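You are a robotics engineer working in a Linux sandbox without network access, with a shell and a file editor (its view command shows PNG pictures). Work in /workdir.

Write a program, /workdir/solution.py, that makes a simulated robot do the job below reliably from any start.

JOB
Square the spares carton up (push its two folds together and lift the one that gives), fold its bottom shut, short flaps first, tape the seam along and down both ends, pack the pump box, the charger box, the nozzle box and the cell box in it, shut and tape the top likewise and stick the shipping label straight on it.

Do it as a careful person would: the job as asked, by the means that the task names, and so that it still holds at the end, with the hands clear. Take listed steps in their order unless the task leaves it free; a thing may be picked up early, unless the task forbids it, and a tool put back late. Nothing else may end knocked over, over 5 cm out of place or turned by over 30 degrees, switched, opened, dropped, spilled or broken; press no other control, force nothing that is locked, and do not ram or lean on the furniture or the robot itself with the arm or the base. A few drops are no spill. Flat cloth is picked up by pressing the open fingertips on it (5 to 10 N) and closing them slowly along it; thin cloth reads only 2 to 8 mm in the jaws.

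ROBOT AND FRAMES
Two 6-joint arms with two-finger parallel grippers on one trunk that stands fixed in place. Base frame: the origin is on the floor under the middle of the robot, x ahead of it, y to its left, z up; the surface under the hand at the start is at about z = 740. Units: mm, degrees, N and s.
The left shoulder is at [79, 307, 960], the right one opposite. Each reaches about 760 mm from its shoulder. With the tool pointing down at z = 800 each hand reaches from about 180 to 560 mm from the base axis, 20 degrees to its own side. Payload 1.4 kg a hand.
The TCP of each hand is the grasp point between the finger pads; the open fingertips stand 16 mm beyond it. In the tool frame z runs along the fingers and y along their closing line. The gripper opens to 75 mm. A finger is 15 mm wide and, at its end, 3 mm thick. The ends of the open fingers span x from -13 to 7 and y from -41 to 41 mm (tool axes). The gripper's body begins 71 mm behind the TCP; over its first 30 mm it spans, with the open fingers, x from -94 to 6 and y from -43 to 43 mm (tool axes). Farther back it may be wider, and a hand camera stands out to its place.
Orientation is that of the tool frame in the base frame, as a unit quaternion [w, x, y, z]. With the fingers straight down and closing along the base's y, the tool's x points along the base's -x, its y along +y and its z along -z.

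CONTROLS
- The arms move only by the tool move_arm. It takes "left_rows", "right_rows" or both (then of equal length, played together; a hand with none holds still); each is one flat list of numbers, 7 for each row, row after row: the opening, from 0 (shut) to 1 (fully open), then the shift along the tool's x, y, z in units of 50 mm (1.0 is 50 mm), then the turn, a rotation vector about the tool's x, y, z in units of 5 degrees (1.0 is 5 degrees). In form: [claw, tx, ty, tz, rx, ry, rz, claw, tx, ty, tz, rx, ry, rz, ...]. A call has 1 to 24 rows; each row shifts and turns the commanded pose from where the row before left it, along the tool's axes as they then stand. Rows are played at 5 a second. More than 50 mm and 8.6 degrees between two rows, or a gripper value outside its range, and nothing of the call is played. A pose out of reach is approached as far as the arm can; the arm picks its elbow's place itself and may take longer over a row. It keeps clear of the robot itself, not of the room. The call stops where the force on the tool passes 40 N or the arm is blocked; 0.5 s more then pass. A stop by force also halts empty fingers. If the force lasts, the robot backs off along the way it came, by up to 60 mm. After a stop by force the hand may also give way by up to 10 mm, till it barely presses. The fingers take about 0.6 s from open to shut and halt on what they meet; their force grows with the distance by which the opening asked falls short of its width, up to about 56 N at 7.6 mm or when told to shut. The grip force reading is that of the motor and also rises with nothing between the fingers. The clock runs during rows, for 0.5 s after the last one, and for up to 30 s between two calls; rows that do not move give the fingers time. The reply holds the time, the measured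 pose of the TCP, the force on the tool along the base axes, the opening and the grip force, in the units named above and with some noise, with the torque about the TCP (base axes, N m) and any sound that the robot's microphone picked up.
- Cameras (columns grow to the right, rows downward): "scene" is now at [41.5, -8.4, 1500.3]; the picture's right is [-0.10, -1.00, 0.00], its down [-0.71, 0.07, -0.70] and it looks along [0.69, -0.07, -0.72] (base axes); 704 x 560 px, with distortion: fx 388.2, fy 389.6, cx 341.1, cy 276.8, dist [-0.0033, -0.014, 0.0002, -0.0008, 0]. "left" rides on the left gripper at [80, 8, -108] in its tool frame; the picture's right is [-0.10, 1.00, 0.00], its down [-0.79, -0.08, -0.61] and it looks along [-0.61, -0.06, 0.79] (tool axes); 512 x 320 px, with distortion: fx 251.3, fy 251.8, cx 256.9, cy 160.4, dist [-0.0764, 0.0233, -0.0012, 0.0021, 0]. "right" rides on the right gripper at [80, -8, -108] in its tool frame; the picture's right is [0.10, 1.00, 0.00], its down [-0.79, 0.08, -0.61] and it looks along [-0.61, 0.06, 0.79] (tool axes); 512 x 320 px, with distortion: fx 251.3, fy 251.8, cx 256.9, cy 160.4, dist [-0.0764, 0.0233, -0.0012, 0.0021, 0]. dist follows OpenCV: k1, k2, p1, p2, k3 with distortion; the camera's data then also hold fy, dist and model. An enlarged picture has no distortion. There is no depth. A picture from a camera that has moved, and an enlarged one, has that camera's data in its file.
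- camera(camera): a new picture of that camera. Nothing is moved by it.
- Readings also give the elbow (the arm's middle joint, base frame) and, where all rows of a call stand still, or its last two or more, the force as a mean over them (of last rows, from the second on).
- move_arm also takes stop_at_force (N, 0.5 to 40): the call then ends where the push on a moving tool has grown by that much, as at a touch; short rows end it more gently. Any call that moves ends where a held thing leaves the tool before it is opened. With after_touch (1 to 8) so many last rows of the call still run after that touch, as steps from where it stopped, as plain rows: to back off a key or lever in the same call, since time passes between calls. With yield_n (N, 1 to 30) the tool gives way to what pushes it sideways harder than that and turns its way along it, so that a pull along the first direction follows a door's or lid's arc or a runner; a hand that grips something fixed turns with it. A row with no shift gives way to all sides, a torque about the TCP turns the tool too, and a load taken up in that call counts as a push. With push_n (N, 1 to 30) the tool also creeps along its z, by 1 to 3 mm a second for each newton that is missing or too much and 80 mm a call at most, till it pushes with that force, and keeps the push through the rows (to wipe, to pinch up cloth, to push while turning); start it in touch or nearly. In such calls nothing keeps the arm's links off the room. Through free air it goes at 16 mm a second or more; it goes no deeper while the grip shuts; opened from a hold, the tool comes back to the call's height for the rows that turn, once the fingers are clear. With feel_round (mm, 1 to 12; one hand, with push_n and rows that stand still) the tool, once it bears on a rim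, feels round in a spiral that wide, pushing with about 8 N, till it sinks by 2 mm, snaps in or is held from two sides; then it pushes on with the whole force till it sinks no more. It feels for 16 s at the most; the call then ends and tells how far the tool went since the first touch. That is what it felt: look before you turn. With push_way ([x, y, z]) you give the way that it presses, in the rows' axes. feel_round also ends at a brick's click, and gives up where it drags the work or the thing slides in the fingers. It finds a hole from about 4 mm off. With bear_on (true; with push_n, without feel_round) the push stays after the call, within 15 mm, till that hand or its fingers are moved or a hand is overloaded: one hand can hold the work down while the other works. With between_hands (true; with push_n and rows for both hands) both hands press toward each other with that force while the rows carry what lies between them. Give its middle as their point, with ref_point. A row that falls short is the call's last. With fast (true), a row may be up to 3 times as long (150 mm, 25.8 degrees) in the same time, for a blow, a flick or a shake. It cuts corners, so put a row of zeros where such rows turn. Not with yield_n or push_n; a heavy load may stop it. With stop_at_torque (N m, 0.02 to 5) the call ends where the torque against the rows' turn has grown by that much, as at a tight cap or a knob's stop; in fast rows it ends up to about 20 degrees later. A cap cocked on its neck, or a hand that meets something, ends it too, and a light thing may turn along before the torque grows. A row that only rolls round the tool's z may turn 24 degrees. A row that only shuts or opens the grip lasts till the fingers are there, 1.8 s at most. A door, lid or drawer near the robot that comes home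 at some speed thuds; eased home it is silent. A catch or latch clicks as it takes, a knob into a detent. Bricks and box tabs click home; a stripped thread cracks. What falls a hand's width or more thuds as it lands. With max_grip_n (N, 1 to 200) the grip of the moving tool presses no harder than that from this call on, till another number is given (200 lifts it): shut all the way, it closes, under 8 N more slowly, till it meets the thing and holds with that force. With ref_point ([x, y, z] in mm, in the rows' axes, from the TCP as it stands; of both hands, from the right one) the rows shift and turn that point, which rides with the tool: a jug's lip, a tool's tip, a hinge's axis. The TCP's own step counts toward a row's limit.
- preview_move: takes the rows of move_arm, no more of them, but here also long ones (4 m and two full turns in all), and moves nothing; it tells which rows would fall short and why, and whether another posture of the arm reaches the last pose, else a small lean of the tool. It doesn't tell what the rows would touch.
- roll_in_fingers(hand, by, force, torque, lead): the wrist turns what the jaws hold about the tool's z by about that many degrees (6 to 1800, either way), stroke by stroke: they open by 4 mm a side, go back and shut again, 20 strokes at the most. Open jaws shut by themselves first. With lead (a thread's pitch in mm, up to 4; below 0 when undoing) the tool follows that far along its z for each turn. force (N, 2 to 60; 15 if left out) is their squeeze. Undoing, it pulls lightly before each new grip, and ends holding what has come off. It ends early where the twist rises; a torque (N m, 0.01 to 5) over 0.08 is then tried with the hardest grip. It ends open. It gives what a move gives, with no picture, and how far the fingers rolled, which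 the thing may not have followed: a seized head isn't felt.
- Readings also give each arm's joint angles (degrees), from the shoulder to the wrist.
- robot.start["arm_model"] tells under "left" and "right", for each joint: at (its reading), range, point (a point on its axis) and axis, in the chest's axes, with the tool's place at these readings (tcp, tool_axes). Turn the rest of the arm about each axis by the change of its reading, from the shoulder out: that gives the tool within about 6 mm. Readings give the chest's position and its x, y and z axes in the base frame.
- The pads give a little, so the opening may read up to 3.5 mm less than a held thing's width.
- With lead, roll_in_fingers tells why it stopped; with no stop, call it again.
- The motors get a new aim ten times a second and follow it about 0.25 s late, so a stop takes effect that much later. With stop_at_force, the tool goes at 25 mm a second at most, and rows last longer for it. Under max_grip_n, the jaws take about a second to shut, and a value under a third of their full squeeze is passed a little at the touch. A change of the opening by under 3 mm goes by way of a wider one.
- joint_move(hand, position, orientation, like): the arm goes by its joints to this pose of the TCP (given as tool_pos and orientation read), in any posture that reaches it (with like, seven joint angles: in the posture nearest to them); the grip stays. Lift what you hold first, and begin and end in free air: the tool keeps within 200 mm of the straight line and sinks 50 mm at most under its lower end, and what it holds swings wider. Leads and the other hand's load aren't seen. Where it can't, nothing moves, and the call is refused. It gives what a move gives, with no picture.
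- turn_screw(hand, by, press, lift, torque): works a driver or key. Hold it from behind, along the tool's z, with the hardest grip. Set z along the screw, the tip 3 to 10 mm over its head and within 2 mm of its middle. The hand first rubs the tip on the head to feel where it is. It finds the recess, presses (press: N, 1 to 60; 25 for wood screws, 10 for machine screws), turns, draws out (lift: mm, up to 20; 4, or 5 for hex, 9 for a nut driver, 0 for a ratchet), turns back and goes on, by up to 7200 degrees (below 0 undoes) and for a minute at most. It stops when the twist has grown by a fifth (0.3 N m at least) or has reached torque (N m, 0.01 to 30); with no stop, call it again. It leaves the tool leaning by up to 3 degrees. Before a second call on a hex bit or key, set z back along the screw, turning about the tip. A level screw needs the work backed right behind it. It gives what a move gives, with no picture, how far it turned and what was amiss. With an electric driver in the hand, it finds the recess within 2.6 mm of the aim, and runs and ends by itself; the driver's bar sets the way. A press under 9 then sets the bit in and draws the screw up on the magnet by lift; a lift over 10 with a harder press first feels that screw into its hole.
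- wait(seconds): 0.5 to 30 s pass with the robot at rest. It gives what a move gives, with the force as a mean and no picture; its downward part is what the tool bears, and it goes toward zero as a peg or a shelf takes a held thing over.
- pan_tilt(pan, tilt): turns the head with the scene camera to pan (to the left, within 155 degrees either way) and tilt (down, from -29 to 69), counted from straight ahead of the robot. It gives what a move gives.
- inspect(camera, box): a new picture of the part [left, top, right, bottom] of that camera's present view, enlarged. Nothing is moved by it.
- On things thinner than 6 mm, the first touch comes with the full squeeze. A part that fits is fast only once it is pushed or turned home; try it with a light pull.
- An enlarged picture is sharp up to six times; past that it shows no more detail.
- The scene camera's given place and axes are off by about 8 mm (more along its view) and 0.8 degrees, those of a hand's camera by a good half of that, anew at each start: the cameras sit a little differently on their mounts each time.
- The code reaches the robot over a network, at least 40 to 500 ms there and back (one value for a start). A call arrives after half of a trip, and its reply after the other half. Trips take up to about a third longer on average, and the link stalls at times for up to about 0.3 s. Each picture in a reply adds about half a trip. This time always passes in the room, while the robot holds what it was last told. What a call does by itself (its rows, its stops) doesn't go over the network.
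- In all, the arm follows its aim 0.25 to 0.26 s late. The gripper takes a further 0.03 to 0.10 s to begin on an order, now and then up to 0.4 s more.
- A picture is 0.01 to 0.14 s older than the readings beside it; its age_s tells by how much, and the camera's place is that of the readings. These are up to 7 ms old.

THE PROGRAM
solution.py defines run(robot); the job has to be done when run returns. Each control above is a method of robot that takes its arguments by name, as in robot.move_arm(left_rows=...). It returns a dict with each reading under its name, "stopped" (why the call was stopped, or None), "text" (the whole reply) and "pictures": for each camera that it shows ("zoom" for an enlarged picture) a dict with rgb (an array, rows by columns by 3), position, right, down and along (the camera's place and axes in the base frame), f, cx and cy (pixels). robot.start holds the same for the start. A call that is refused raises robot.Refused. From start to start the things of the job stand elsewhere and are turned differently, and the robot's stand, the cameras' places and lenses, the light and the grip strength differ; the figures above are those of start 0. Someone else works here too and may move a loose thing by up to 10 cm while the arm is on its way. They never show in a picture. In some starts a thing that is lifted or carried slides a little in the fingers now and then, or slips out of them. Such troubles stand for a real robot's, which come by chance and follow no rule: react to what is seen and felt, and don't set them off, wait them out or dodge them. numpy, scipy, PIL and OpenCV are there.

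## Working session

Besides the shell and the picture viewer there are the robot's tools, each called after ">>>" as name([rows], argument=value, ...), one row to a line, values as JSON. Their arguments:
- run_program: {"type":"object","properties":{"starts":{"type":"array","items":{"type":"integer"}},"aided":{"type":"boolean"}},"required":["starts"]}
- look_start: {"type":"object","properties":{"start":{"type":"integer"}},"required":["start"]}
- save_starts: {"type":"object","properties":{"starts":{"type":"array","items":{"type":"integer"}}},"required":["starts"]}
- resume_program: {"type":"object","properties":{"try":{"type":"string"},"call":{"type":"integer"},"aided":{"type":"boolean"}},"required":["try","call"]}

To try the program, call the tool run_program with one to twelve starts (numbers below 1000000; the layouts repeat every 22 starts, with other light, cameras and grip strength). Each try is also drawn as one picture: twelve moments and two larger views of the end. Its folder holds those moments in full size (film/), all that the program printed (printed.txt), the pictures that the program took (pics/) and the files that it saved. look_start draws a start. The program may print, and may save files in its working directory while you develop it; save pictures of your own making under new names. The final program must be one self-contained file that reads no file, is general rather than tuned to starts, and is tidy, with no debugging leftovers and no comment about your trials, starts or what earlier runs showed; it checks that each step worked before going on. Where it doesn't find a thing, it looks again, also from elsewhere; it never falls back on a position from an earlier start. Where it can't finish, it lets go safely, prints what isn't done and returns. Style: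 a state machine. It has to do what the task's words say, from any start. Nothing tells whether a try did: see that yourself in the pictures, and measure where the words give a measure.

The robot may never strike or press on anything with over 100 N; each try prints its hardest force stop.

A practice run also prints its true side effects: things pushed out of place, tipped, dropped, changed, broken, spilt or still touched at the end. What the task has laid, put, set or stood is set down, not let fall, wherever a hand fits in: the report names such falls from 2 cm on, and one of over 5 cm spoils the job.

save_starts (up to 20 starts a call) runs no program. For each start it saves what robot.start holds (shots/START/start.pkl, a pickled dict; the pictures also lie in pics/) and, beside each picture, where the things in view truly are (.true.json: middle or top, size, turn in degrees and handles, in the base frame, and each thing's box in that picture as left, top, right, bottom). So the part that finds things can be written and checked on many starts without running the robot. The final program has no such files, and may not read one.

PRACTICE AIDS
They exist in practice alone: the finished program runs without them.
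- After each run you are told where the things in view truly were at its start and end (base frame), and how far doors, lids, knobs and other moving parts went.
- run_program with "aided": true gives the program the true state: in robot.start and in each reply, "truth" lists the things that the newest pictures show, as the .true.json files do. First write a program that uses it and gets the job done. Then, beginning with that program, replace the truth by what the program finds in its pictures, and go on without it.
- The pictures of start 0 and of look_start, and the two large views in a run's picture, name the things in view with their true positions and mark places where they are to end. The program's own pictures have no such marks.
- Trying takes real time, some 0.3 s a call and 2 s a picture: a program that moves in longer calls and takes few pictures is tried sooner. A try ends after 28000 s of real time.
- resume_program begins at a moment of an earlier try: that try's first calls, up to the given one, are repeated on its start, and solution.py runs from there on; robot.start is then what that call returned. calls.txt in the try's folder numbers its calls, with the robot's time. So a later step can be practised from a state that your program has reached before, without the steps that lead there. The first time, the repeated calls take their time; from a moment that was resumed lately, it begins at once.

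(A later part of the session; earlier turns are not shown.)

```bash
cd /workdir; cat src/6_job.py
```

```text
# ---------------------------------------------------------------------------------------------- the job

PARKED = vec(-75, -25, 140, 0, 90, 0)  # both arms stand aside like this, out of the head camera's way
TABLE = Block(vec(600, 0, TABLE_Z - 40), EYE, vec(430, 1200, 40))
NO_FORCE = np.zeros(3)
ROOMY = 6.0  # a plan that costs more than this is not tried
CARRY_YAW, TAPING_YAW = 2.0, 33.0  # how the carton is turned for lifting it, and for taping it
MOST_VISITS = 25
STEPS = ("square the carton up", "fold the bottom shut", "tape the bottom", "pack the boxes", "fold the top shut",
         "tape the top", "stick the label on")
Held = namedtuple("Held", "name grip origin")

# Where each box is set down: how far across the carton, and on what height. The first two are then pushed to
# the walls, where the hand itself is too wide to set them.
LANES = {"pump": (14, 0), "charger": (-22, 0), "nozzle": (5, -2), "cell": (5, 26)}
LABEL_ASIDE = 43.0  # from the seam
PINCH = 17.0  # how much of the label lies between the fingers

# The roller's way over the carton: its place along the seam and above the top, the gun's forward tilt,
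# and the roller's push along the seam and upward.
UP_THE_END = [(-160, -50, -25, 0, 0), (-136, -50, -25, 5.5, 0), (-136, -28, -25, 5.5, 0), (-136, -6, -25, 5.5, 0)]
OFF_THE_START = [(-170, -6, -25, 0, 0)]
ON_TO_THE_TOP = [(-135, 6, -25, 3, 0), (-129, 19, -20, 1, 0), (-114, 19, -10, 0, 0), (-110, 12.5, 0, 0, -8),
                 (-80, 12.5, 0, 1, -8), (-50, 12.5, 0, 1, -8)]
ALONG_THE_TOP = [(-15, 12.5, 0, 1, -8), (20, 12.5, 5, 1, -8), (55, 12.5, 15, 1, -8), (88, 12.5, 30, 1, -7.5),
                 (113, 12.5, 44, 1, -7)]
DOWN_THE_END = [(134, 10, 49, 1, -3), (144, -4, 52, 0, -1), (144, -15, 53, 0, 0), (136, -15, 53, -5, -0.5),
                (136, -32, 53, -5, -1), (136, -50, 53, -5, -1), (136, -50, 45, -4, 0), (137, -50, 35, -3, 0),
                (140, -50, 25, -2, 0)]
OFF_THE_END = [(150, -44, 30, 0, 0), (170, 0, 30, 0, 0), (160, 60, 20, 0, 0)]


class InTheWay(Trouble):
    """The gun or a box lies where the hands, given as balls, have to go."""

    def __init__(self, name, balls):
        super().__init__(f"the {name} is in the way")
        self.name, self.balls = name, balls


class Job:
    """The state machine: each state does one step and names the next."""

    def __init__(self, robot):
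        self.body = Body(robot)
        self.left, self.right = self.body.arms
        self.eyes = Eyes(self.body)
        self.carton = self.gun_home = self.label = self.leaflet = self.table = self.spot = None
        self.lying = {}  # the gun and the boxes, as long as they lie on the table
        self.lost = set()  # those of them that have to be looked for anew
        self.packed = {}
        self.held = {}  # for each hand that holds something
        self.rest = dict.fromkeys(self.body.arms, PARKED)
        self.to_do = list(STEPS)
        self.visits = Counter()

    def run(self):
        state = self.start
        while state:
            state = self.step(state)

    def step(self, state):
        """Runs one state. After trouble the hands come clear and the state looks and tries again."""
        name = state.__name__
        self.visits[name] += 1
        if self.visits[name] > MOST_VISITS:
            return self.give_up()
        try:
            if self.lying and state != self.survey:
                self.look_round()
                self.lay_leftovers()
            try:
                return state()
            except InTheWay as trouble:
                print(f"{name}: {trouble}")
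                self.make_way(trouble.name, trouble.balls)
                return state
        except (Trouble, self.body.robot.Refused) as trouble:
            print(f"{name}: {trouble}")
            self.come_clear()
            return self.square if name in ("pop_open", "raise_walls", "overbend") else state

    def done(self, step):
        self.to_do = list(STEPS[STEPS.index(step) + 1:])

    def give_up(self):
        """Lays down what the hands hold and tells what is left undone."""
        for arm, held in list(self.held.items()):
            try:
                self.lay(arm, held.origin, check=False)
            except Trouble as trouble:
                print(f"the {held.name} is still in the {arm.name} hand: {trouble}")
        self.come_clear()
        print("Not done: " + "; ".join(self.to_do))

    def come_clear(self):
        """Takes the push off, draws the hands back and parks them; what has slipped from them counts as lost."""
        for arm, held in list(self.held.items()):
            if arm.width < held.grip.width - 6:
                self.forget(arm)
                self.lying[held.name] = held.origin
                self.lost.add(held.name)
        busy = [arm for arm in self.body.arms if np.abs(arm.told - self.rest[arm]).max() > 8]
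        for arm in busy:
            self.body.reset(arm)
        for arm in busy:
            try:
                back = UP - arm.pose()[1][:, 2]
                self.body.move({arm: arm.bearing(arm.nudged(arm.read, back * 30))}, pace=10.0)
                self.park(arm)
            except Trouble as trouble:
                print(f"the {arm.name} arm did not come clear: {trouble}")

    def lay_leftovers(self):
        """Lays down what a hand was carrying from one place on the table to another when trouble came."""
        if self.left in self.held:
            name, _, origin = self.held[self.left]
            self.ferry(name, lambda places: np.linalg.norm(places.centre - origin.centre, axis=-1) / 200)
        if self.right in self.held and self.held[self.right].grip in CARRYING_GRIPS:
            self.move_gun(self.gun_rest())

    # ---- the room, and getting about in it

    def room(self, but=None):
        """Everything that stands about, apart from the carton and from the thing named."""
        beside = Block(vec(500, self.table[1, 1] + 325, TABLE_Z), EYE, vec(330, 300, 50))  # whatever lies next to the table
        blocks = [TABLE, beside] + leaflet_blocks(*self.leaflet) + [feeder_block(self.label)]
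        return blocks + [block for name, thing in self.lying.items() if name != but for block in blocks_of(thing)]

    def need_room(self, plans, limit=ROOMY, but=None):
        """Makes sure that plans are roomy enough to be tried."""
        gaps = {name: min(arm.clearance(plan.free, blocks_of(thing), opening=0).min() for arm, plan in plans.items())
                for name, thing in self.lying.items() if name != but}
        tightest = min(gaps, key=gaps.get, default=None)
        if tightest and gaps[tightest] < (4 if total_cost(plans) < limit else 12) and self.may_move(tightest):
            raise InTheWay(tightest, thinned(np.vstack([arm.balls(plan.free, 0)[0] for arm, plan in plans.items()])))
        if total_cost(plans) > limit:
            raise Trouble("no room for the hands")

    def may_move(self, name):
        return self.visits["moving the " + name] < 2 and not self.held

    def travel(self, arm, goal, but=None, pace=40.0):
        """Takes one arm to goal through free air."""
        other = self.body.other(arm)
        blocks = self.room(but) + self.carton.blocks()
        way = arm.route(goal, blocks, other.balls()[0])
        if way is None:
            raise Trouble(f"no way for the {arm.name} arm")
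        self.body.move({arm: arm.bearing(way)}, pace=pace if arm.load is NO_LOAD else 25.0)

    def approach(self, arm, goal):
        """Takes one arm close to the things, and makes sure that none has been moved meanwhile."""
        self.travel(arm, goal)
        for name in self.eyes.missing(self.lying | {"carton": self.carton}):
            raise Trouble(f"the {name} is no longer where it was")

    def look_round(self):
        for name in self.lost.union(self.eyes.missing(self.lying | {"carton": self.carton})):
            self.look_at(name)
            self.lost.discard(name)

    def look_at(self, name, loose=()):
        """Finds the carton, the gun or a box where it is now; loose names the flaps to be measured."""
        if name == "carton":
            standing = isinstance(self.carton, Carton)
            self.carton = self.eyes.carton(self.carton, loose) if standing else self.eyes.tube(self.carton)
            return self.carton
        if name == "gun":
            self.lying[name] = self.eyes.gun(self.lying.get(name))
        else:
            others = [self.carton] + [self.lying[key] for key in self.lying if key == "gun"]
            self.lying[name] = self.eyes.box(name, self.lying.get(name), others)
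        return self.lying[name]

    def park(self, *arms):
        """An empty hand goes aside; one that holds something goes back to where it lifted that."""
        for arm in arms or self.body.arms:
            if np.abs(arm.told - self.rest[arm]).max() > 8:
                self.travel(arm, self.rest[arm])

    def backed_off(self, arm, q, away, blocks, opening=None):
        """The roomiest posture a little way back from a touch."""
        back = -arm.pose(q)[1][:, 2]
        shifts = [unit(way) * far for way in (away, away + back, away + UP, away + back + UP, 3 * away + back)
                  for far in (18, 30, 45)]
        choices = np.array([move(q, shift) for move in (arm.shifted, arm.nudged) for shift in shifts])
        gained, bent = (arm.tip(choices) - arm.tip(q)) @ away, np.abs(choices - q).max(1)
        return choices[np.argmin(arm.cost(choices, choices, blocks, opening=opening) + 3 * np.exp(-gained / 6) + bent / 300)]

    def pair(self, what, left, right, left_choices=None, right_choices=None, swivel=(24, 24)):
        """Plans both hands' touches so that they keep clear of each other; whichever first is better."""
        jobs = {self.left: (left, left_choices, swivel[0]), self.right: (right, right_choices, swivel[1])}
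        best = None
        for first, second in (self.body.arms, self.body.arms[::-1]):
            touches, choices, turn_limit = jobs[first]
            plans = {first: first.plan(touches, choices, swivel=turn_limit)}
            others = [thinned(first.balls(q, touch.opening)[0]) for q, touch in zip(plans[first].free, touches)]
            touches, choices, turn_limit = jobs[second]
            plans[second] = second.plan(touches, choices, others, turn_limit)
            if best is None or total_cost(plans) < total_cost(best):
                best = plans
            if total_cost(best) < 1:
                break
        self.what = what
        return best

    def note(self, what, plans):
        pass

    def engage(self, plans, away=(), but=None):
        """Brings the hands to just short of their first touch, then on to it."""
        self.note(getattr(self, "what", ""), plans); self.what = ""
        self.need_room(plans, but=but)
        for arm, plan in plans.items():
            touch = plan.touches[0]
            arm.opening = arm.width = touch.opening
            way = away[arm] if arm in away else -touch.into
            self.approach(arm, self.backed_off(arm, plan.free[0], way, touch.blocks, touch.opening))
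        self.body.move({arm: plan.free[0] for arm, plan in plans.items()}, pace=8.0)

    def play(self, plans, what, steps=None, pace=8.0):
        """Makes the planned touches, or those of them that steps numbers, one after the other."""
        for k in steps or range(len(next(iter(plans.values())).free)):
            for arm, plan in plans.items():
                arm.opening = plan.touches[k].opening
            self.body.move({arm: plan.pressing[k] for arm, plan in plans.items()}, pace=pace)
            self.trace(what, k)

    def let_go(self, away):
        """Takes the push off and backs each hand off, in the direction given for it."""
        self.body.move({arm: arm.read for arm in away}, pace=10.0, settle=1)
        blocks = self.room() + self.carton.blocks()
        self.body.move({arm: self.backed_off(arm, arm.told, way, blocks) for arm, way in away.items()}, pace=10.0)

    def feel_table(self, postures):
        """Sets the fingertips on the table, lifts them a hair and tells how far off each arm's height is."""
        down = {}
        for arm, q in postures.items():
            place, axes = arm.pose(q)
            down[arm] = arm.shifted(q, UP * (TABLE_Z + 2 - (place + axes @ FINGERTIP)[2]))
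        self.body.move({arm: arm.shifted(q, UP * 10) for arm, q in down.items()}, pace=10.0, settle=0)
        self.body.move({arm: q + arm.give(q, arm.pose(q)[0], -UP * 2.5) for arm, q in down.items()}, pace=3.0)
        level = {arm: float(np.clip(arm.tip()[2] - TABLE_Z - 2, -6, 4)) for arm in down}
        self.trace("table", *level.values())
        self.body.move({arm: arm.shifted(q, UP * (level[arm] + 2)) for arm, q in down.items()}, pace=6.0)
        return {arm: offset + 2 for arm, offset in level.items()}

    # ---- the states

    def start(self):
        """Parks the hands, shut, where they hide nothing."""
        self.body.move({arm: arm.told for arm in self.body.arms}, settle=0)
        for arm in self.body.arms:
            self.body.reset(arm)
            arm.opening = 0.0
        self.body.move(dict.fromkeys(self.body.arms, PARKED), pace=40.0)
        return self.survey

    def survey(self):
        """Finds everything on the table; anew after each stage of the calibration."""
        self.leaflet, self.table = self.eyes.table()
        self.label = self.eyes.label(self.label)
        for name in ("carton", "gun", *BOX_SIZES):
            self.look_at(name)
        if not self.eyes.sightings:
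            return self.calibrate_in_air
        if not any(sighting[-1] for sighting in self.eyes.sightings):
            return self.calibrate_on_table
        return self.square

    def calibrate_in_air(self):
        """Shows each hand's fingertips to the camera in many postures."""
        chance = np.random.default_rng(self.visits["calibrate_in_air"])
        for arm in self.body.arms:
            low, high = vec(300, -220 + 200 * arm.side, 890), vec(600, 240 + 120 * arm.side, 1000)
            self.show(arm, self.postures_in_sight(arm, chance.uniform(low, high, (3000, 3)), 50), 14, False)
        if self.eyes.calibrate() < 18:
            raise Trouble("the camera and the arms do not agree")
        return self.survey

    def calibrate_on_table(self):
        """Shows the fingertips as they rest on the table, which ties the camera and the arms to its height."""
        chance, (near, far) = np.random.default_rng(self.visits["calibrate_on_table"]), self.table
        spots = np.column_stack([chance.uniform(near + 20, far - 20, (90000, 2)), np.full((90000, 2), (TABLE_Z, 0))])
        spots = spots[gaps_to_blocks(spots, self.room()[1:] + self.carton.blocks()) > 25, :3]
        for arm in self.body.arms:
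            self.show(arm, self.postures_in_sight(arm, spots, 16, 55), 4, True)
        self.eyes.calibrate()
        return self.survey

    def postures_in_sight(self, arm, tips, berth, steepest=0):
        """Roomy postures with the fingertips at some of these points, where the camera sees them from the side."""
< truncated lines 294-908 >
...nd lays a box elsewhere on the table; wish tells the cost of places. False if there is none."""
        arm, (near, far) = self.left, self.table
        if arm in self.held:
            box, taking = self.held[arm].origin, [(0.0, self.held[arm].grip)]
        else:
            box = self.lying[name]
            taking = sorted(((self.grip_cost(arm, name, box, grip) + abs(grip.axes[0, 2]) / 3, grip)
                             for grip in leaning_grips(box)), key=lambda option: option[0])
        if taking[0][0] > 2.5 and self.visits["dragging the " + name] < 3:
            self.drag(name)
            return True
        x, y, yaw = np.array(list(itertools.product(np.arange(near[0] + 35, far[0] + 20, 20),
                                                    np.arange(far[1] - 35, far[1] - 480, -20), range(0, 360, 30)))).T
        places = Block(np.column_stack([x, y, 0 * x + box.centre[2]]), yawed(yaw), box.half)
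        gaps = self.free_room(name, places)
        places, gaps = some_of(places, gaps >= min(8, gaps.max())), gaps[gaps >= min(8, gaps.max())]
        costs = np.exp((5 - gaps) / 12) + wish(places)
        places, costs = some_of(places, np.argsort(costs)[:800]), np.sort(costs)[:800]
        costs = np.array([cost + costs + self.grip_cost(arm, name, places, grip) for cost, grip in taking[:5]])
        which, where = np.unravel_index(costs.argmin(), costs.shape)
        grip, place = taking[which][1], some_of(places, where)
        self.note("ferry", {arm: Plan([arm.joints(*grip.tool_pose(b.centre, b.axes)) for b in (box, place)], 0, (), costs.min())})
        if costs.min() > ROOMY:
            return False
        if arm not in self.held:
            self.take(arm, name, grip)
        self.lay(arm, place)
        self.park(arm)
        return True

    def drag(self, name):
        """Presses a fingertip on a box that can't be gripped where it lies, and draws it to where it can."""
        self.visits["dragging the " + name] += 1
        box = self.lying[name]
        shifts = np.vstack([CIRCLE * far for far in (30, 55, 80, 105, 130)])
        gaps = np.min([self.free_room(name, box._replace(centre=box.centre + shifts * share))
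                       for share in (0.25, 0.5, 0.75, 1)], 0)
        goals = box._replace(centre=box.centre + shifts)
        costs = np.min([self.grip_cost(self.left, name, goals, grip) for grip in leaning_grips(box)], 0)
        shift = shifts[np.argmin(costs + np.exp(np.minimum(-gaps / 6, 3)) + np.linalg.norm(shifts, axis=1) / 200)]
        top, blocks = box.centre + UP * box.half[2], self.room(name) + self.carton.blocks()
        touches = [Touch(top + shift * share, -UP, unit(shift) * 2 * (share > 0) - UP * 4, blocks, how=GRIPPING)
                   for share in np.linspace(0, 1, 4)]
        plans, arm = roomiest(lambda arm: ({arm: arm.plan(touches)}, arm), zip(self.body.arms))
        self.what = "drag"
        self.engage(plans, but=name)
        self.play(plans, "drag")
        self.lying[name] = box._replace(centre=box.centre + shift)
        self.let_go({arm: UP})
        self.park(arm)
        self.look_at(name)

    # ---- the tape gun

    def gun_cost(self, gun, grip):
        return self.grip_cost(self.right, "gun", gun, grip)

    def gun_rest(self, avoid=None):
        """A place near its own, clear of some balls, where the hand can take the gun either way round."""
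        home, room, options = self.gun_home or self.lying["gun"], self.room("gun")[1:] + self.carton.blocks(), []
        if avoid is None:
            avoid = vec(*self.carton.middle()[:2], TABLE_Z, 200)[None]
        roll = home.centre + home.axes @ ROLL
        for dx, dy, yaw in itertools.product(range(-120, 21, 20), range(-20, 81, 25), range(30, 101, 10)):
            gun = Gun(*(roll + vec(dx, dy, 0) - yawed(yaw) @ ROLL)[:2], yaw)
            balls = placed(GUN_BALLS, gun.centre, gun.axes)
            gap = min(gaps_to_blocks(balls, room).min(), gaps_to_balls(balls, avoid).min())
            cost = self.gun_cost(gun, TAPING_GRIP) + math.exp(min(10, (15 - gap) / 15))
            options.append((cost + abs(yaw - home.yaw) / 400 - dx / 1000, gun))
        return min(options, key=lambda option: option[0])[1]

    def move_gun(self, goal):
        """Lifts the gun a little and lays it elsewhere."""
        if self.right not in self.held:
            gun = self.lying["gun"]
            self.take(self.right, "gun", min(CARRYING_GRIPS, key=lambda grip: self.gun_cost(gun, grip)
                                             + self.gun_cost(goal, grip)))
        self.lay(self.right, goal)
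        self.park()

    def fetch_gun(self):
        """Takes the gun with the hand's camera toward the roll; it is turned first if the wrist can't do that."""
        if self.right in self.held:
            return self.tape
        if self.gun_cost(self.look_at("gun"), TAPING_GRIP) < 1.5:
            self.take(self.right, "gun", TAPING_GRIP)
            return self.tape
        self.move_gun(self.gun_rest())
        return self.fetch_gun

    def tape(self):
        """The left hand holds the flaps shut while the roller goes up one end, along the seam and down the other."""
        left, right, body = self.left, self.right, self.body
        if right not in self.held:
            return self.fetch_gun
        self.park(left)
        carton = self.look_at("carton", LONG_FLAPS)
        _, steps = self.plan_taping(carton)
        self.what = "hold"
        self.engage({left: steps["hold"]})
        self.play({left: steps["hold"]}, "hold")
        carton = self.carton = self.eyes.carton(carton.folded(far=90, near=90))
        if left.tip()[2] > carton.top[2] + 14:
            raise Trouble("the long flaps are not held shut")
        first = self.roller_path(carton, UP_THE_END[:1])[0][0]
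        self.travel(right, first)
        offset = body.trim(right, first)
        self.trace("gun")

        def roll(stations):
            free, pressing = self.roller_path(carton, stations, offset)
            for q in right.bearing(free) + pressing - free:
                body.move({right: q}, pace=8.0, settle=1)
                self.trace("roll")

        roll(UP_THE_END[:2])
        body.sounds = ""
        roll(UP_THE_END[2:])
        if "rip" not in body.sounds:
            roll(OFF_THE_START)
            raise Trouble("the tape has not taken hold")
        roll(ON_TO_THE_TOP)
        left.opening = FULL_OPENING
        self.let_go({left: UP})
        self.engage({left: steps["anchor"]})
        self.play({left: steps["anchor"]}, "anchor")
        roll(ALONG_THE_TOP + DOWN_THE_END + OFF_THE_END)
        self.let_go({left: UP})
        return self.put_gun_down

    def put_gun_down(self):
        self.park(self.left)
        if self.right in self.held:
            self.move_gun(self.gun_rest())
        return self.check_tape

    def check_tape(self):
        """A seam that is not taped from end to end and down the end in sight gets another strip."""
        carton = self.look_at("carton", LONG_FLAPS)
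        if not self.eyes.taped(carton):
            print("the seam is not taped all along")
            return self.fold_long
        self.carton = carton.folded(**dict.fromkeys(SIDES, 90))
        self.done("tape the bottom" if carton.stilts else "tape the top")
        return self.lay_down if carton.stilts else self.put_gun_back

    def put_gun_back(self):
        gun, home = self.look_at("gun"), self.gun_home
        if np.linalg.norm(gun.centre - home.centre) < 25 and abs(wrap(gun.yaw - home.yaw)) < 12:
            return self.fetch_label
        self.move_gun(home)
        return self.put_gun_back

    def roller_path(self, carton, stations, offset=NO_FORCE):
        """The right arm's joints, without and with the push, that take the gun's roller through stations."""
        free, pressing = [], []
        for along, up, tilt, push_along, push_up in stations:
            axes = taping_axes(carton.along, tilt)
            roller = carton.top + carton.along * along + UP * up + offset
            free.append(self.right.joints(*TAPING_GRIP.tool_pose(roller - axes @ ROLLER, axes)))
            pressing.append(free[-1] + self.right.give(free[-1], roller, carton.along * push_along + UP * push_up))
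        return np.array(free), np.array(pressing)

    def plan_taping(self, carton):
        """The cost of taping a carton that stands so, and the left hand's plans for it."""
        shut = carton.folded(**dict.fromkeys(SIDES, 90))
        room, held, self.right.load = self.room("gun"), self.right.load, TAPING_GRIP.load
        cost, swept = 0.0, {}
        for name, stations in (("hold", UP_THE_END + ON_TO_THE_TOP), ("anchor", ALONG_THE_TOP + DOWN_THE_END)):
            free, pressing = self.roller_path(carton, stations)
            cost += self.right.cost(free, pressing, room, opening=22).max()
            swept[name] = thinned(self.right.balls(free, 22)[0])
        self.right.load = held
        blocks = room + shut.blocks()
        hold = [Touch(carton.top + carton.along * 75 + UP * up, -UP, -UP * force, blocks, opening)
                for up, force, opening in ((60, 0, 75), (30, 7, 72), (0, 16, 62))]
        leans = itertools.product(range(-56, 57, 7), (-1, 1))
        choices = np.array([tool_axes(turn(carton.across, lean) @ -UP, carton.across * sign) for lean, sign in leans])
        steps = {"hold": self.left.plan(hold, choices, [swept["hold"]] * 3, swivel=0)}
        for along, across in ((72, 54), (80, 66)):
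            point = carton.top + carton.along * along + carton.across * across
            anchor = [Touch(point, -UP, carton.along * 2 - UP * 17, blocks)]
            plan = self.left.plan(anchor, None, [swept["anchor"]])
            if "anchor" not in steps or plan.cost + 0.3 < steps["anchor"].cost:
                steps["anchor"] = plan
        return cost + total_cost(steps), steps

    # ---- the label

    def fetch_label(self):
        """Pinches the end of the label that stands out from the feeder, and draws the label off."""
        arm, room = self.left, self.room() + self.carton.blocks()
        label = self.label = self.eyes.label(self.label)
        inward = label.axes[:, 0]
        tip = label.centre - inward * (LABEL_SIZE[0] / 2 - PINCH)
        options = []
        for pitch, side in itertools.product((6, 12, 18), (1, -1)):
            axes = tool_axes(turn(label.axes[:, 1], pitch) @ inward, UP * side)
            way = arm.joints(tip - axes @ FINGERTIP - inward * vec(45, 25, 0)[:, None], axes)
            options.append((arm.cost(way, way, room, opening=24).max() + abs(pitch - 12) / 50, way))
        cost, way = min(options, key=lambda option: option[0])
        self.note("label", {arm: Plan(way, way, (), cost)})
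        if cost > ROOMY:
            raise Trouble("the label is out of reach")
        arm.opening = arm.width = 24.0
        self.travel(arm, way[0])
        self.body.trim(arm, way[1])
        self.body.trim(arm, way[2])
        self.body.grip(arm, 0.0, 20)
        self.body.move({arm: [arm.shifted(way[2], (UP * 0.3 - inward) * far) for far in (10, 40, 100)]}, pace=5.0)
        self.body.move({arm: arm.shifted(arm.told, UP * 70)})
        self.rest[arm] = arm.told
        if self.eyes.still_there(label):
            self.rest[arm] = PARKED
            raise Trouble("the label has stayed on the feeder")
        return self.stick_label

    def stick_label(self):
        """Lays the label on from its free end; the right hand holds that down while the left one draws off."""
        left, right, body = self.left, self.right, self.body
        carton = self.look_at("carton")
        forward, free, blocks = -carton.along, LABEL_SIZE[0] - PINCH, self.room() + carton.blocks()
        heights = vec(95, 70, 62, 54, 45, 35, 25, 16, 10)
        slack = np.minimum(24, free - np.sqrt(free ** 2 - heights ** 2))
        axes = tool_axes(turn(np.cross(UP, forward), 24) @ forward, UP * np.sign(left.pose()[1][2, 1]))

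        def plan(aside):
            tip = carton.top + carton.across * aside - forward * (LABEL_SIZE[0] / 2 - PINCH)
            way = left.joints(tip + heights[:, None] * UP + slack[:, None] * forward - axes @ FINGERTIP, axes)
            hold = [Touch(tip + forward * 70, -UP, -UP * 7, blocks)]
            return {left: Plan(way, way, (), left.cost(way[:-2], way[:-2], blocks).max()),
                    right: right.plan(hold, None, [thinned(left.balls(way[-1])[0])])}, way

        plans, way = roomiest(plan, zip((LABEL_ASIDE, -LABEL_ASIDE)))
        self.note("stick", plans)
        del plans[left]
        left.load = Load(string_of_balls(FINGERTIP, FINGERTIP + vec(0, -np.sign(axes[2, 1]) * 35, 70), 3, 30), 0, 0 * UP)
        self.travel(left, way[0])
        left.load = NO_LOAD
        body.move({left: left.shifted(way[1:], body.trim(left, way[0]))}, pace=4.0)
        self.engage(plans)
        self.play(plans, "label")
        self.rest[left] = PARKED
        body.grip(left, 8.0)
        body.move({left: left.shifted(left.told, -forward * 45)}, pace=4.0)
        self.let_go({left: UP, right: UP})
        self.park()
        return self.press_label

    def press_label(self):
        """Dabs the label down from end to end with the open fingertips."""
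        arm, carton = self.right, self.look_at("carton")
        label = self.eyes.stuck_label(carton)
        blocks = self.room() + carton.blocks()
        touches = [Touch(label.centre + label.axes[:, 0] * along, -UP, -UP * 8, blocks, 40.0)
                   for along in np.linspace(-49, 49, 8)]
        leans = itertools.product(range(-30, 31, 10), (-1, 1))
        choices = np.array([tool_axes(turn(carton.across, lean) @ -UP, carton.across * sign) for lean, sign in leans])
        plan = arm.plan(touches, choices, swivel=10)
        self.what = "dab"
        self.engage({arm: plan})
        for free, pressing in zip(plan.free, plan.pressing):
            above = arm.shifted(free, UP * 9)
            self.body.move({arm: [above, pressing]}, pace=8.0, settle=3)
            self.trace("dab")
            self.body.move({arm: above}, pace=10.0, settle=1)
        self.let_go({arm: UP})
        self.park()
        return self.check_label

    def check_label(self):
        carton = self.look_at("carton")
        skew = wrap(heading(self.eyes.stuck_label(carton).axes[:, 0]) - heading(carton.along), 180)
        print("The job is done." if abs(skew) < 5 else f"Not done: the label is {abs(skew):.0f} degrees askew.")

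    def trace(self, *words):
        pass


def total_cost(plans):
    return sum(plan.cost for plan in plans.values())


def roomiest(plan, variants):
    """Plans variants until one is roomy, else takes the best; plan gives the hands' plans first."""
    tried = []
    for variant in variants:
        tried.append(plan(*variant))
        if total_cost(tried[-1][0]) < 1:
            break
    return min(tried, key=lambda result: total_cost(result[0]))
```

```bash
cd /workdir; sed -n 290,600p src/6_job.py
```

```text
        return self.survey

    def postures_in_sight(self, arm, tips, berth, steepest=0):
        """Roomy postures with the fingertips at some of these points, where the camera sees them from the side."""
        axes = arm.any_axes(arm.base + AHEAD)
        axes = axes[-axes[:, 2, 2] >= cos_sin(steepest)[1]]
        swing = np.degrees(np.arctan2(*(tips - arm.base).T[1::-1]))
        axes = yawed(swing) @ axes[np.random.default_rng(0).integers(len(axes), size=len(tips))]
        q, sight = arm.joints(tips - axes @ FINGERTIP, axes), unit(self.eyes.wide.place - tips)
        able = (arm.play_left(q) > 12) & (q[:, 3] > -35) & (np.abs((sight * axes[..., 2]).sum(1)) < 0.72)
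        q, tips, sight = q[able][:2500], tips[able][:2500], sight[able][:2500]
        balls, need = arm.balls(q, 0.0)
        apart = np.linalg.norm(np.cross(balls[..., :3] - tips[:, None], sight[:, None]), axis=-1) - balls[..., 3]
        q = q[(apart[:, need > 0.6].min(1) > 24) & (arm.clearance(q, [TABLE]) > 14)]
        return q[arm.berth(q, self.room()[1:] + self.carton.blocks(), self.body.other(arm).balls()[0]) > berth]

    def show(self, arm, postures, count, on_table):
        """Gathers count sightings of the fingertips, in postures as unlike each other as may be."""
        picks = [0][:len(postures)]
        while len(picks) < min(2 * count, len(postures)):
            picks.append(cdist(postures * JOINT_TRAVEL, postures[picks] * JOINT_TRAVEL).min(1).argmax())
        first, spare, seen = list(postures[picks[:count]]), list(postures[picks[count:]]), 0
        while seen < count and first + spare:
            q = first.pop(cdist([arm.read], first).argmin()) if first else spare.pop(0)
            if on_table:
                self.approach(arm, arm.shifted(q, UP * 40))
                seen += self.sink(arm, q) and self.eyes.sight(arm, True)
                self.body.move({arm: arm.shifted(q, UP * 40)})
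            else:
                self.travel(arm, q)
                seen += self.eyes.sight(arm)
        self.park(arm)

    def sink(self, arm, q):
        """Lowers the fingertips from above q until they sink no further; tells whether that happened."""
        height = math.inf
        for depth in range(0, 31, 7):
            self.body.move({arm: arm.shifted(q, -UP * depth)}, pace=6.0)
            if height - arm.tip()[2] < 2:
                return True
            height = arm.tip()[2]
        return False

    def work_spot(self, but=None):
        """Where the carton is to stand: short of the leaflet, between the boxes (but one) and the gun."""
        x = np.clip(420, self.leaflet[0] - 235, self.leaflet[0] - 195)
        for y in range(-150, -330, -10):
            ring = Carton(x, y, TAPING_YAW, True).blocks()
            corners = np.vstack([box_corners(self.lying[name]) for name in BOX_SIZES if name != but])
            if gaps_to_blocks(np.column_stack([corners, 0 * corners[:, 0]]), ring).min() > 25 \
                    and y + 100 < corners[:, 1].min():
                break
        return vec(x, y)

    def pop_open(self):
        """Pushes the two folds together and lifts the right one until the creases give."""
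        tube = self.carton
        inward = {self.left: -tube.along, self.right: tube.along}
        room = self.room()[1:] + [TABLE._replace(centre=TABLE.centre - UP * 2)]

        def touches(angle, squeeze, aside):
            fold = tube.foot + tube.along * (HALF_LENGTH - 1) + tube.ahead * aside - UP
            lifted = tube.bent(angle).on_wall(-1, 168)[0] + tube.ahead * aside + UP * 1
            line = unit(fold - lifted)
            hold = -tube.along * squeeze * (line @ tube.along) - UP * np.clip(squeeze * 0.6 - 1, 0, 9)
            return {self.left: Touch(fold, -tube.along, hold, room, how=ANYHOW),
                    self.right: Touch(lifted, tube.along, line * squeeze, room, how=ANYHOW)}

        def plan_at(aside):
            plans = {}
            for arm, way in inward.items():
                leans = itertools.product((22, 28, 33), range(-10, 46, 5), (1, -1))
                choices = [tool_axes(turn(tube.along, -forward) @ (way * math.tan(math.radians(lean)) - UP),
                                     tube.along * sign) for lean, forward, sign in leans]
                first = touches(0, 22, aside)[arm]
                run_up = first._replace(point=first.point - way * 24)
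                plans[arm] = arm.plan([run_up, first, touches(60, 3, aside)[arm]], np.array(choices), swivel=0)
            return total_cost(plans) + abs(aside) / 100, aside, plans

        _, aside, plans = min(map(plan_at, (0, -18, 18, -36, 36)), key=lambda option: option[0])
        self.note("pop", plans)
        self.need_room(plans, 2 * ROOMY)

        def posture(angle, squeeze):
            return {arm: arm.touching(touch._replace(point=touch.point + UP * level[arm]), arm.pose(plans[arm].free[0])[1])[1]
                    for arm, touch in touches(angle, squeeze, aside).items()}

        level = dict.fromkeys(plans, 0.0)
        beside = {arm: arm.shifted(q, -inward[arm] * 24) for arm, q in posture(0.0, 0.0).items()}
        for arm, q in beside.items():
            arm.opening = 0.0
            self.approach(arm, arm.shifted(q, UP * 40))
        level = self.feel_table(beside)
        self.body.move(posture(0.0, 0.0), pace=5.0, settle=0)
        for squeeze in (3.0, 6.0, 9.0, 12.0):
            self.body.move(posture(0.0, squeeze), pace=8.0, jolts=0)
            self.trace("pop", 0, squeeze)
            if self.body.span() < 2 * (HALF_LENGTH + HALF_WIDTH) - 30:
                raise Trouble("a finger has slipped off its fold")
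        hardest = min(27.0, 18.0 + 3 * self.visits["pop_open"])
        lift = [posture(angle, np.interp(angle, (12, 30), (hardest, 12))) for angle in range(0, 31, 6)]
        self.body.move({arm: [step[arm] for step in lift] for arm in plans}, pace=16.0, jolts=0)
        for angle, squeeze in ((36, 11.0), (42, 10.0), (48, 9.0), (54, 8.0), (60, 3.0)):
            felt = self.right.push(self.right.tip()) @ unit(self.left.tip() - self.right.tip())
            self.trace("pop", angle - 6, felt)
            if felt < 0.6 * squeeze:
                break
            self.body.move(posture(angle, squeeze), pace=10.0, jolts=0)
        self.body.move(posture(min(60, angle + 9), 3.0), pace=12.0)
        self.trace("pop", angle)
        self.body.wait(4)
        self.body.move(posture(20, 0.0), pace=10.0)
        self.carton = tube.bent(20)
        self.body.move({arm: arm.shifted(arm.told, UP * 25 - inward[arm] * 35) for arm in plans}, pace=10.0)
        self.park()
        return self.square

    def stop_at_foot(self, tubes, aside):
        """The touches of the left fingertip as a stop at the foot of the walls, while they pass through tubes."""
        touches = []
        for tube in tubes:
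            steep = np.interp(tube.angle, (40, 60), (0, 1))
            foot = tube.foot + tube.along * (HALF_LENGTH + 1) + tube.ahead * aside + UP * 2 + tube.slope() * 9 * steep
            touches.append(Touch(foot, -tube.along, -tube.along * 2 - UP * 2.5 * (1 - steep), self.room() + tube.blocks()))
        return touches

    def raise_walls(self):
        """The edge of the right fingers pushes the top fold toward the left finger, till the walls lean over that.

        Where the boxes leave the left hand too little room, it shoves the carton away from them meanwhile.
        """
        tube, room = self.carton, self.room()
        angles = np.linspace(tube.angle - 4, 112, 9)
        pushes = [turn(tube.ahead, max(-23, 8 - 0.42 * angle)) @ tube.along for angle in angles]

        def plan(shove, aside):
            tubes = [tube.bent(angle, np.interp(angle, (45, 100), (0, shove))) for angle in angles]
            options = []
            for forward in (0, 15, 30, 45):
                downs = [turn(push, -forward) @ np.cross(push, tube.ahead) for push in pushes]
                edge = []
                for bent, push, down in zip(tubes, pushes, downs):
                    fold = bent.on_wall(-1, 2 * HALF_WIDTH + CARD / 2)[0] + tube.ahead * aside
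                    tip = fold + down * np.clip(fold[2] - TABLE_Z - 12, 8, 28) - push * 6
                    edge.append(Touch(tip, np.zeros(3), push * (2.5 if bent.angle < 60 else 1.8), room, how=ANYHOW))
                choices = [tool_axes(down, np.cross(down, push))[None] for push, down in zip(pushes, downs)]
                options.append((self.right.plan(edge, choices).cost + forward / 200, edge, choices))
            _, edge, choices = min(options, key=lambda option: option[0])
            return self.pair("raise", self.stop_at_foot(tubes, aside), edge, None, choices), tubes

        plans, tubes = roomiest(plan, itertools.product((30, 70, 110), (0, -34, 34)))
        self.engage(plans, {self.right: UP * 0.5 - tube.along})
        self.play(plans, "raise")
        self.body.wait(6)
        back = [self.right.shifted(q, tubes[-1].foot - bent.foot) for q, bent in zip(plans[self.right].free, tubes)
                if bent.angle > 70][::-1]
        self.body.move({self.left: [plans[self.left].free[-1]] * len(back), self.right: back}, pace=8.0)
        self.carton = tubes[-1].bent(60)
        self.let_go({self.left: tube.along, self.right: UP * 0.5 - tube.along})
        self.park()
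        return self.square

    def square(self):
        """Chooses the next step by how far the carton stands open."""
        tube = self.look_at("carton")
        if tube.angle > 85 or tube.shut:
            return self.stand
        return self.pop_open if tube.angle < 7 else self.raise_walls if tube.angle < 45 else self.overbend

    def overbend(self):
        """The right fingers straddle the top fold and bend the walls so far past square that they spring back to it.

        Once the walls lean over, pressing down bends them on, and the left finger is no longer needed as a stop.
        """
        tube, room = self.carton, self.room()
        angles = [tube.angle, *np.linspace(tube.angle, 103, 5), 114, 125, 135, 135, 122, 108, 94]
        downs = [0, *np.linspace(0.5, 4, 5), 4, 4, 4, 7, 2, 1, 0]
        pushes = [0, 1.5, 2, 2, 2, 1.5, 1, 1, 1, 2, 0, 0, 0]

        def plan(shove, aside):
            shoves = np.interp(range(len(angles)), (1, 5), (0, shove))
            tubes, fork, choices = [tube.bent(*numbers) for numbers in zip(angles, shoves)], [], []
            for bent, down, push in zip(tubes, downs, pushes):
                on_wall = bent.on_wall(-1, 2 * HALF_WIDTH - 29)[0] + tube.ahead * aside
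                on_top = bent.foot + bent.slope() * 2 * HALF_WIDTH - tube.along * (HALF_LENGTH - 29) + UP * CARD / 2
                across = on_top + tube.ahead * aside - on_wall
                into = unit(np.cross(across, tube.ahead))
                fork.append(Touch(on_wall + across / 2, into, tube.along * push - UP * down, room + bent.blocks(),
                                  np.linalg.norm(across) + (0 if fork else 16), how=ANYHOW))
                choices.append(np.array([tool_axes(turn(across, forward) @ into, across * sign)
                                         for forward in range(-60, 61, 10) for sign in (1, -1)]))
            stop = self.stop_at_foot(tubes[:6] + tubes[5:6] * 7, aside)
            return self.pair("square", stop, fork, None, choices, (24, 11)), tubes

        to_the_spot = np.clip(tube.foot[1] - self.work_spot()[1], -60, 0)
        plans, tubes = roomiest(plan, itertools.product(to_the_spot + vec(0, 30, 60, 90), (0, -30, 30)))
        self.engage(plans)
        self.play(plans, "square", range(6))
        self.carton = tubes[5]
        del plans[self.left]
        self.let_go({self.left: tube.along})
        self.park(self.left)
        self.play(plans, "square", range(6, 10))
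        self.body.wait(6)
        self.play(plans, "square", range(10, 13))
        self.carton = tubes[-1]
        self.let_go({self.right: UP - tube.along})
        self.park()
        return self.square

    def plan_carry(self, start, end, rolls, ends):
        """Holds the carton by its end walls and moves it from start to end, rolling it about its length.

        start and end are (middle, yaw); ends tells how far it reaches below and above its middle at roll 0.
        The left hand's open fingertips turn it; the right hand's shut ones are the pivot.
        """
        count = 2 + int(max(abs(rolls[1] - rolls[0]) / 15, abs(end[1] - start[1]) / 12))
        poses = [(start[0], start[1], rolls[0])]
        for share in np.linspace(0, 1, count):
            roll = rolls[0] + (rolls[1] - rolls[0]) * share
            c, s = cos_sin(roll)
            middle = start[0] + (end[0] - start[0]) * share
            middle[2] = TABLE_Z + max(ends[0] * c, -ends[1] * c) + (HALF_WIDTH + CARD / 2) * abs(s) + 20
            poses.append((middle, start[1] + (end[1] - start[1]) * share, roll))
        poses.append((end[0] - UP * 3, end[1], rolls[1]))
        spins = [across + off for across in (90, 270) for off in range(-45, 46, 15)]
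        spin, tilt = np.array(list(itertools.product(spins, range(-40, 41, 8)))).T
        room, touches, choices = self.room(), {self.left: [], self.right: []}, []
        for middle, yaw, roll in poses:
            axes = yawed(yaw) @ turn(LEFT, roll)
            hull = Block(middle + axes[:, 2] * (ends[1] - ends[0]) / 2, axes,
                         vec(HALF_WIDTH, HALF_LENGTH, sum(ends) / 2) + CARD / 2)
            for arm, opening in ((self.left, 72.0), (self.right, 0.0)):
                into = -axes[:, 1] * arm.side
                touches[arm].append(Touch(middle - into * hull.half[1], into, into * 6.5 + UP * 0.6, room + [hull],
                                          opening, how=GRIPPING))
            choices.append(axes @ turn(LEFT, spin) @ turn(UP, tilt) @ tool_axes(-LEFT, UP))
        return self.pair("carry", touches[self.left], touches[self.right], choices, swivel=(8, 24))

    def carry(self, plans, result):
        self.engage(plans)
        for k in range(len(plans[self.left].free)):
            self.play(plans, "carry", [k], pace=10.0)
            if not 215 < self.body.span() < 285:
                raise Trouble("the carton is not between the hands")
        self.carton = result
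        self.body.move({arm: plan.free[-1] for arm, plan in plans.items()}, pace=8.0)
        self.let_go({arm: result.along * arm.side for arm in plans})
        self.park()

    def stand(self):
        """Rolls the lying carton's near end up."""
        tube = self.look_at("carton")
        if not tube.shut:
            self.done("square the carton up")
            self.spot = self.work_spot()
        result = Carton(*self.spot, CARRY_YAW, not tube.shut)
        self.carry(self.plan_carry((tube.middle(), tube.yaw), (result.centre, result.yaw), (-90, 0),
                                    (HALF_HEIGHT + FLAP * result.stilts, HALF_HEIGHT + FLAP)), result)
        return self.pack if tube.shut else self.fold_short

    def lay_down(self):
        """Rolls the taped bottom away from the robot, which is half of turning the carton over."""
        carton = self.look_at("carton")
        if abs(carton.yaw - CARRY_YAW) > 8:
            self.swivel_carton(CARRY_YAW)
            return self.lay_down
        result = Tube(*self.spot, CARRY_YAW, 90, shut=True)
        self.carry(self.plan_carry((carton.centre, carton.yaw), (result.middle(), result.yaw), (0, 90),
                                    (HALF_HEIGHT + FLAP, HALF_HEIGHT)), result)
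        return self.square

    def fold_pair(self, sides, up, moment, angles):
        """Folds two facing flaps inward together, so that their pushes cancel."""
        carton, room = self.carton, self.room()
        sides = dict(zip(self.body.arms, sides))

        def plan(aside):
            touches = {arm: [] for arm in sides}
            for share in np.linspace(0, 1, 7):
                bent = carton.folded(**{side: carton.flaps[side] + (angles - carton.flaps[side]) * share
                                        for side in sides.values()})
                for arm, side in sides.items():
                    point, into = bent.on_flap(side, up, aside)
                    force = into * moment / up * 1000 * min(1, 0.15 + share * 3)
                    touches[arm].append(Touch(point, into, force, room + bent.blocks()))
            return self.pair("fold", touches[self.left], touches[self.right]), aside

        plans, _ = roomiest(plan, zip((0, 30, -30)))
        self.engage(plans)
        done = self.press_along(plans)
        if done == 6:
            self.body.wait(5)
        self.body.move({arm: plan.free[done // 2:done + 1][::-1] for arm, plan in plans.items()}, pace=10.0)
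        self.carton = carton.folded(**{side: max(carton.flaps[side], angles * done / 10) for side in sides.values()})
        self.let_go({arm: -plan.touches[done // 2].into for arm, plan in plans.items()})
        self.park()
        return done == 6

    def press_along(self, plans):
        """Plays touches, pushing harder where a fingertip lags; tells the last touch that was tried."""
        extra = dict.fromkeys(plans, 0.0)
        for k in range(1, len(plans[self.left].free)):
            for _ in range(4):
                aims = {}
                for arm, plan in plans.items():
                    touch = plan.touches[k]
                    give = arm.give(plan.free[k], touch.point, touch.force + touch.into * extra[arm])
                    aims[arm] = plan.free[k] + give * min(1, (WRIST_GIVE - 1) / abs(give[3]))
                self.body.move(aims, pace=8.0)
                self.trace("fold", k, *extra.values())
```

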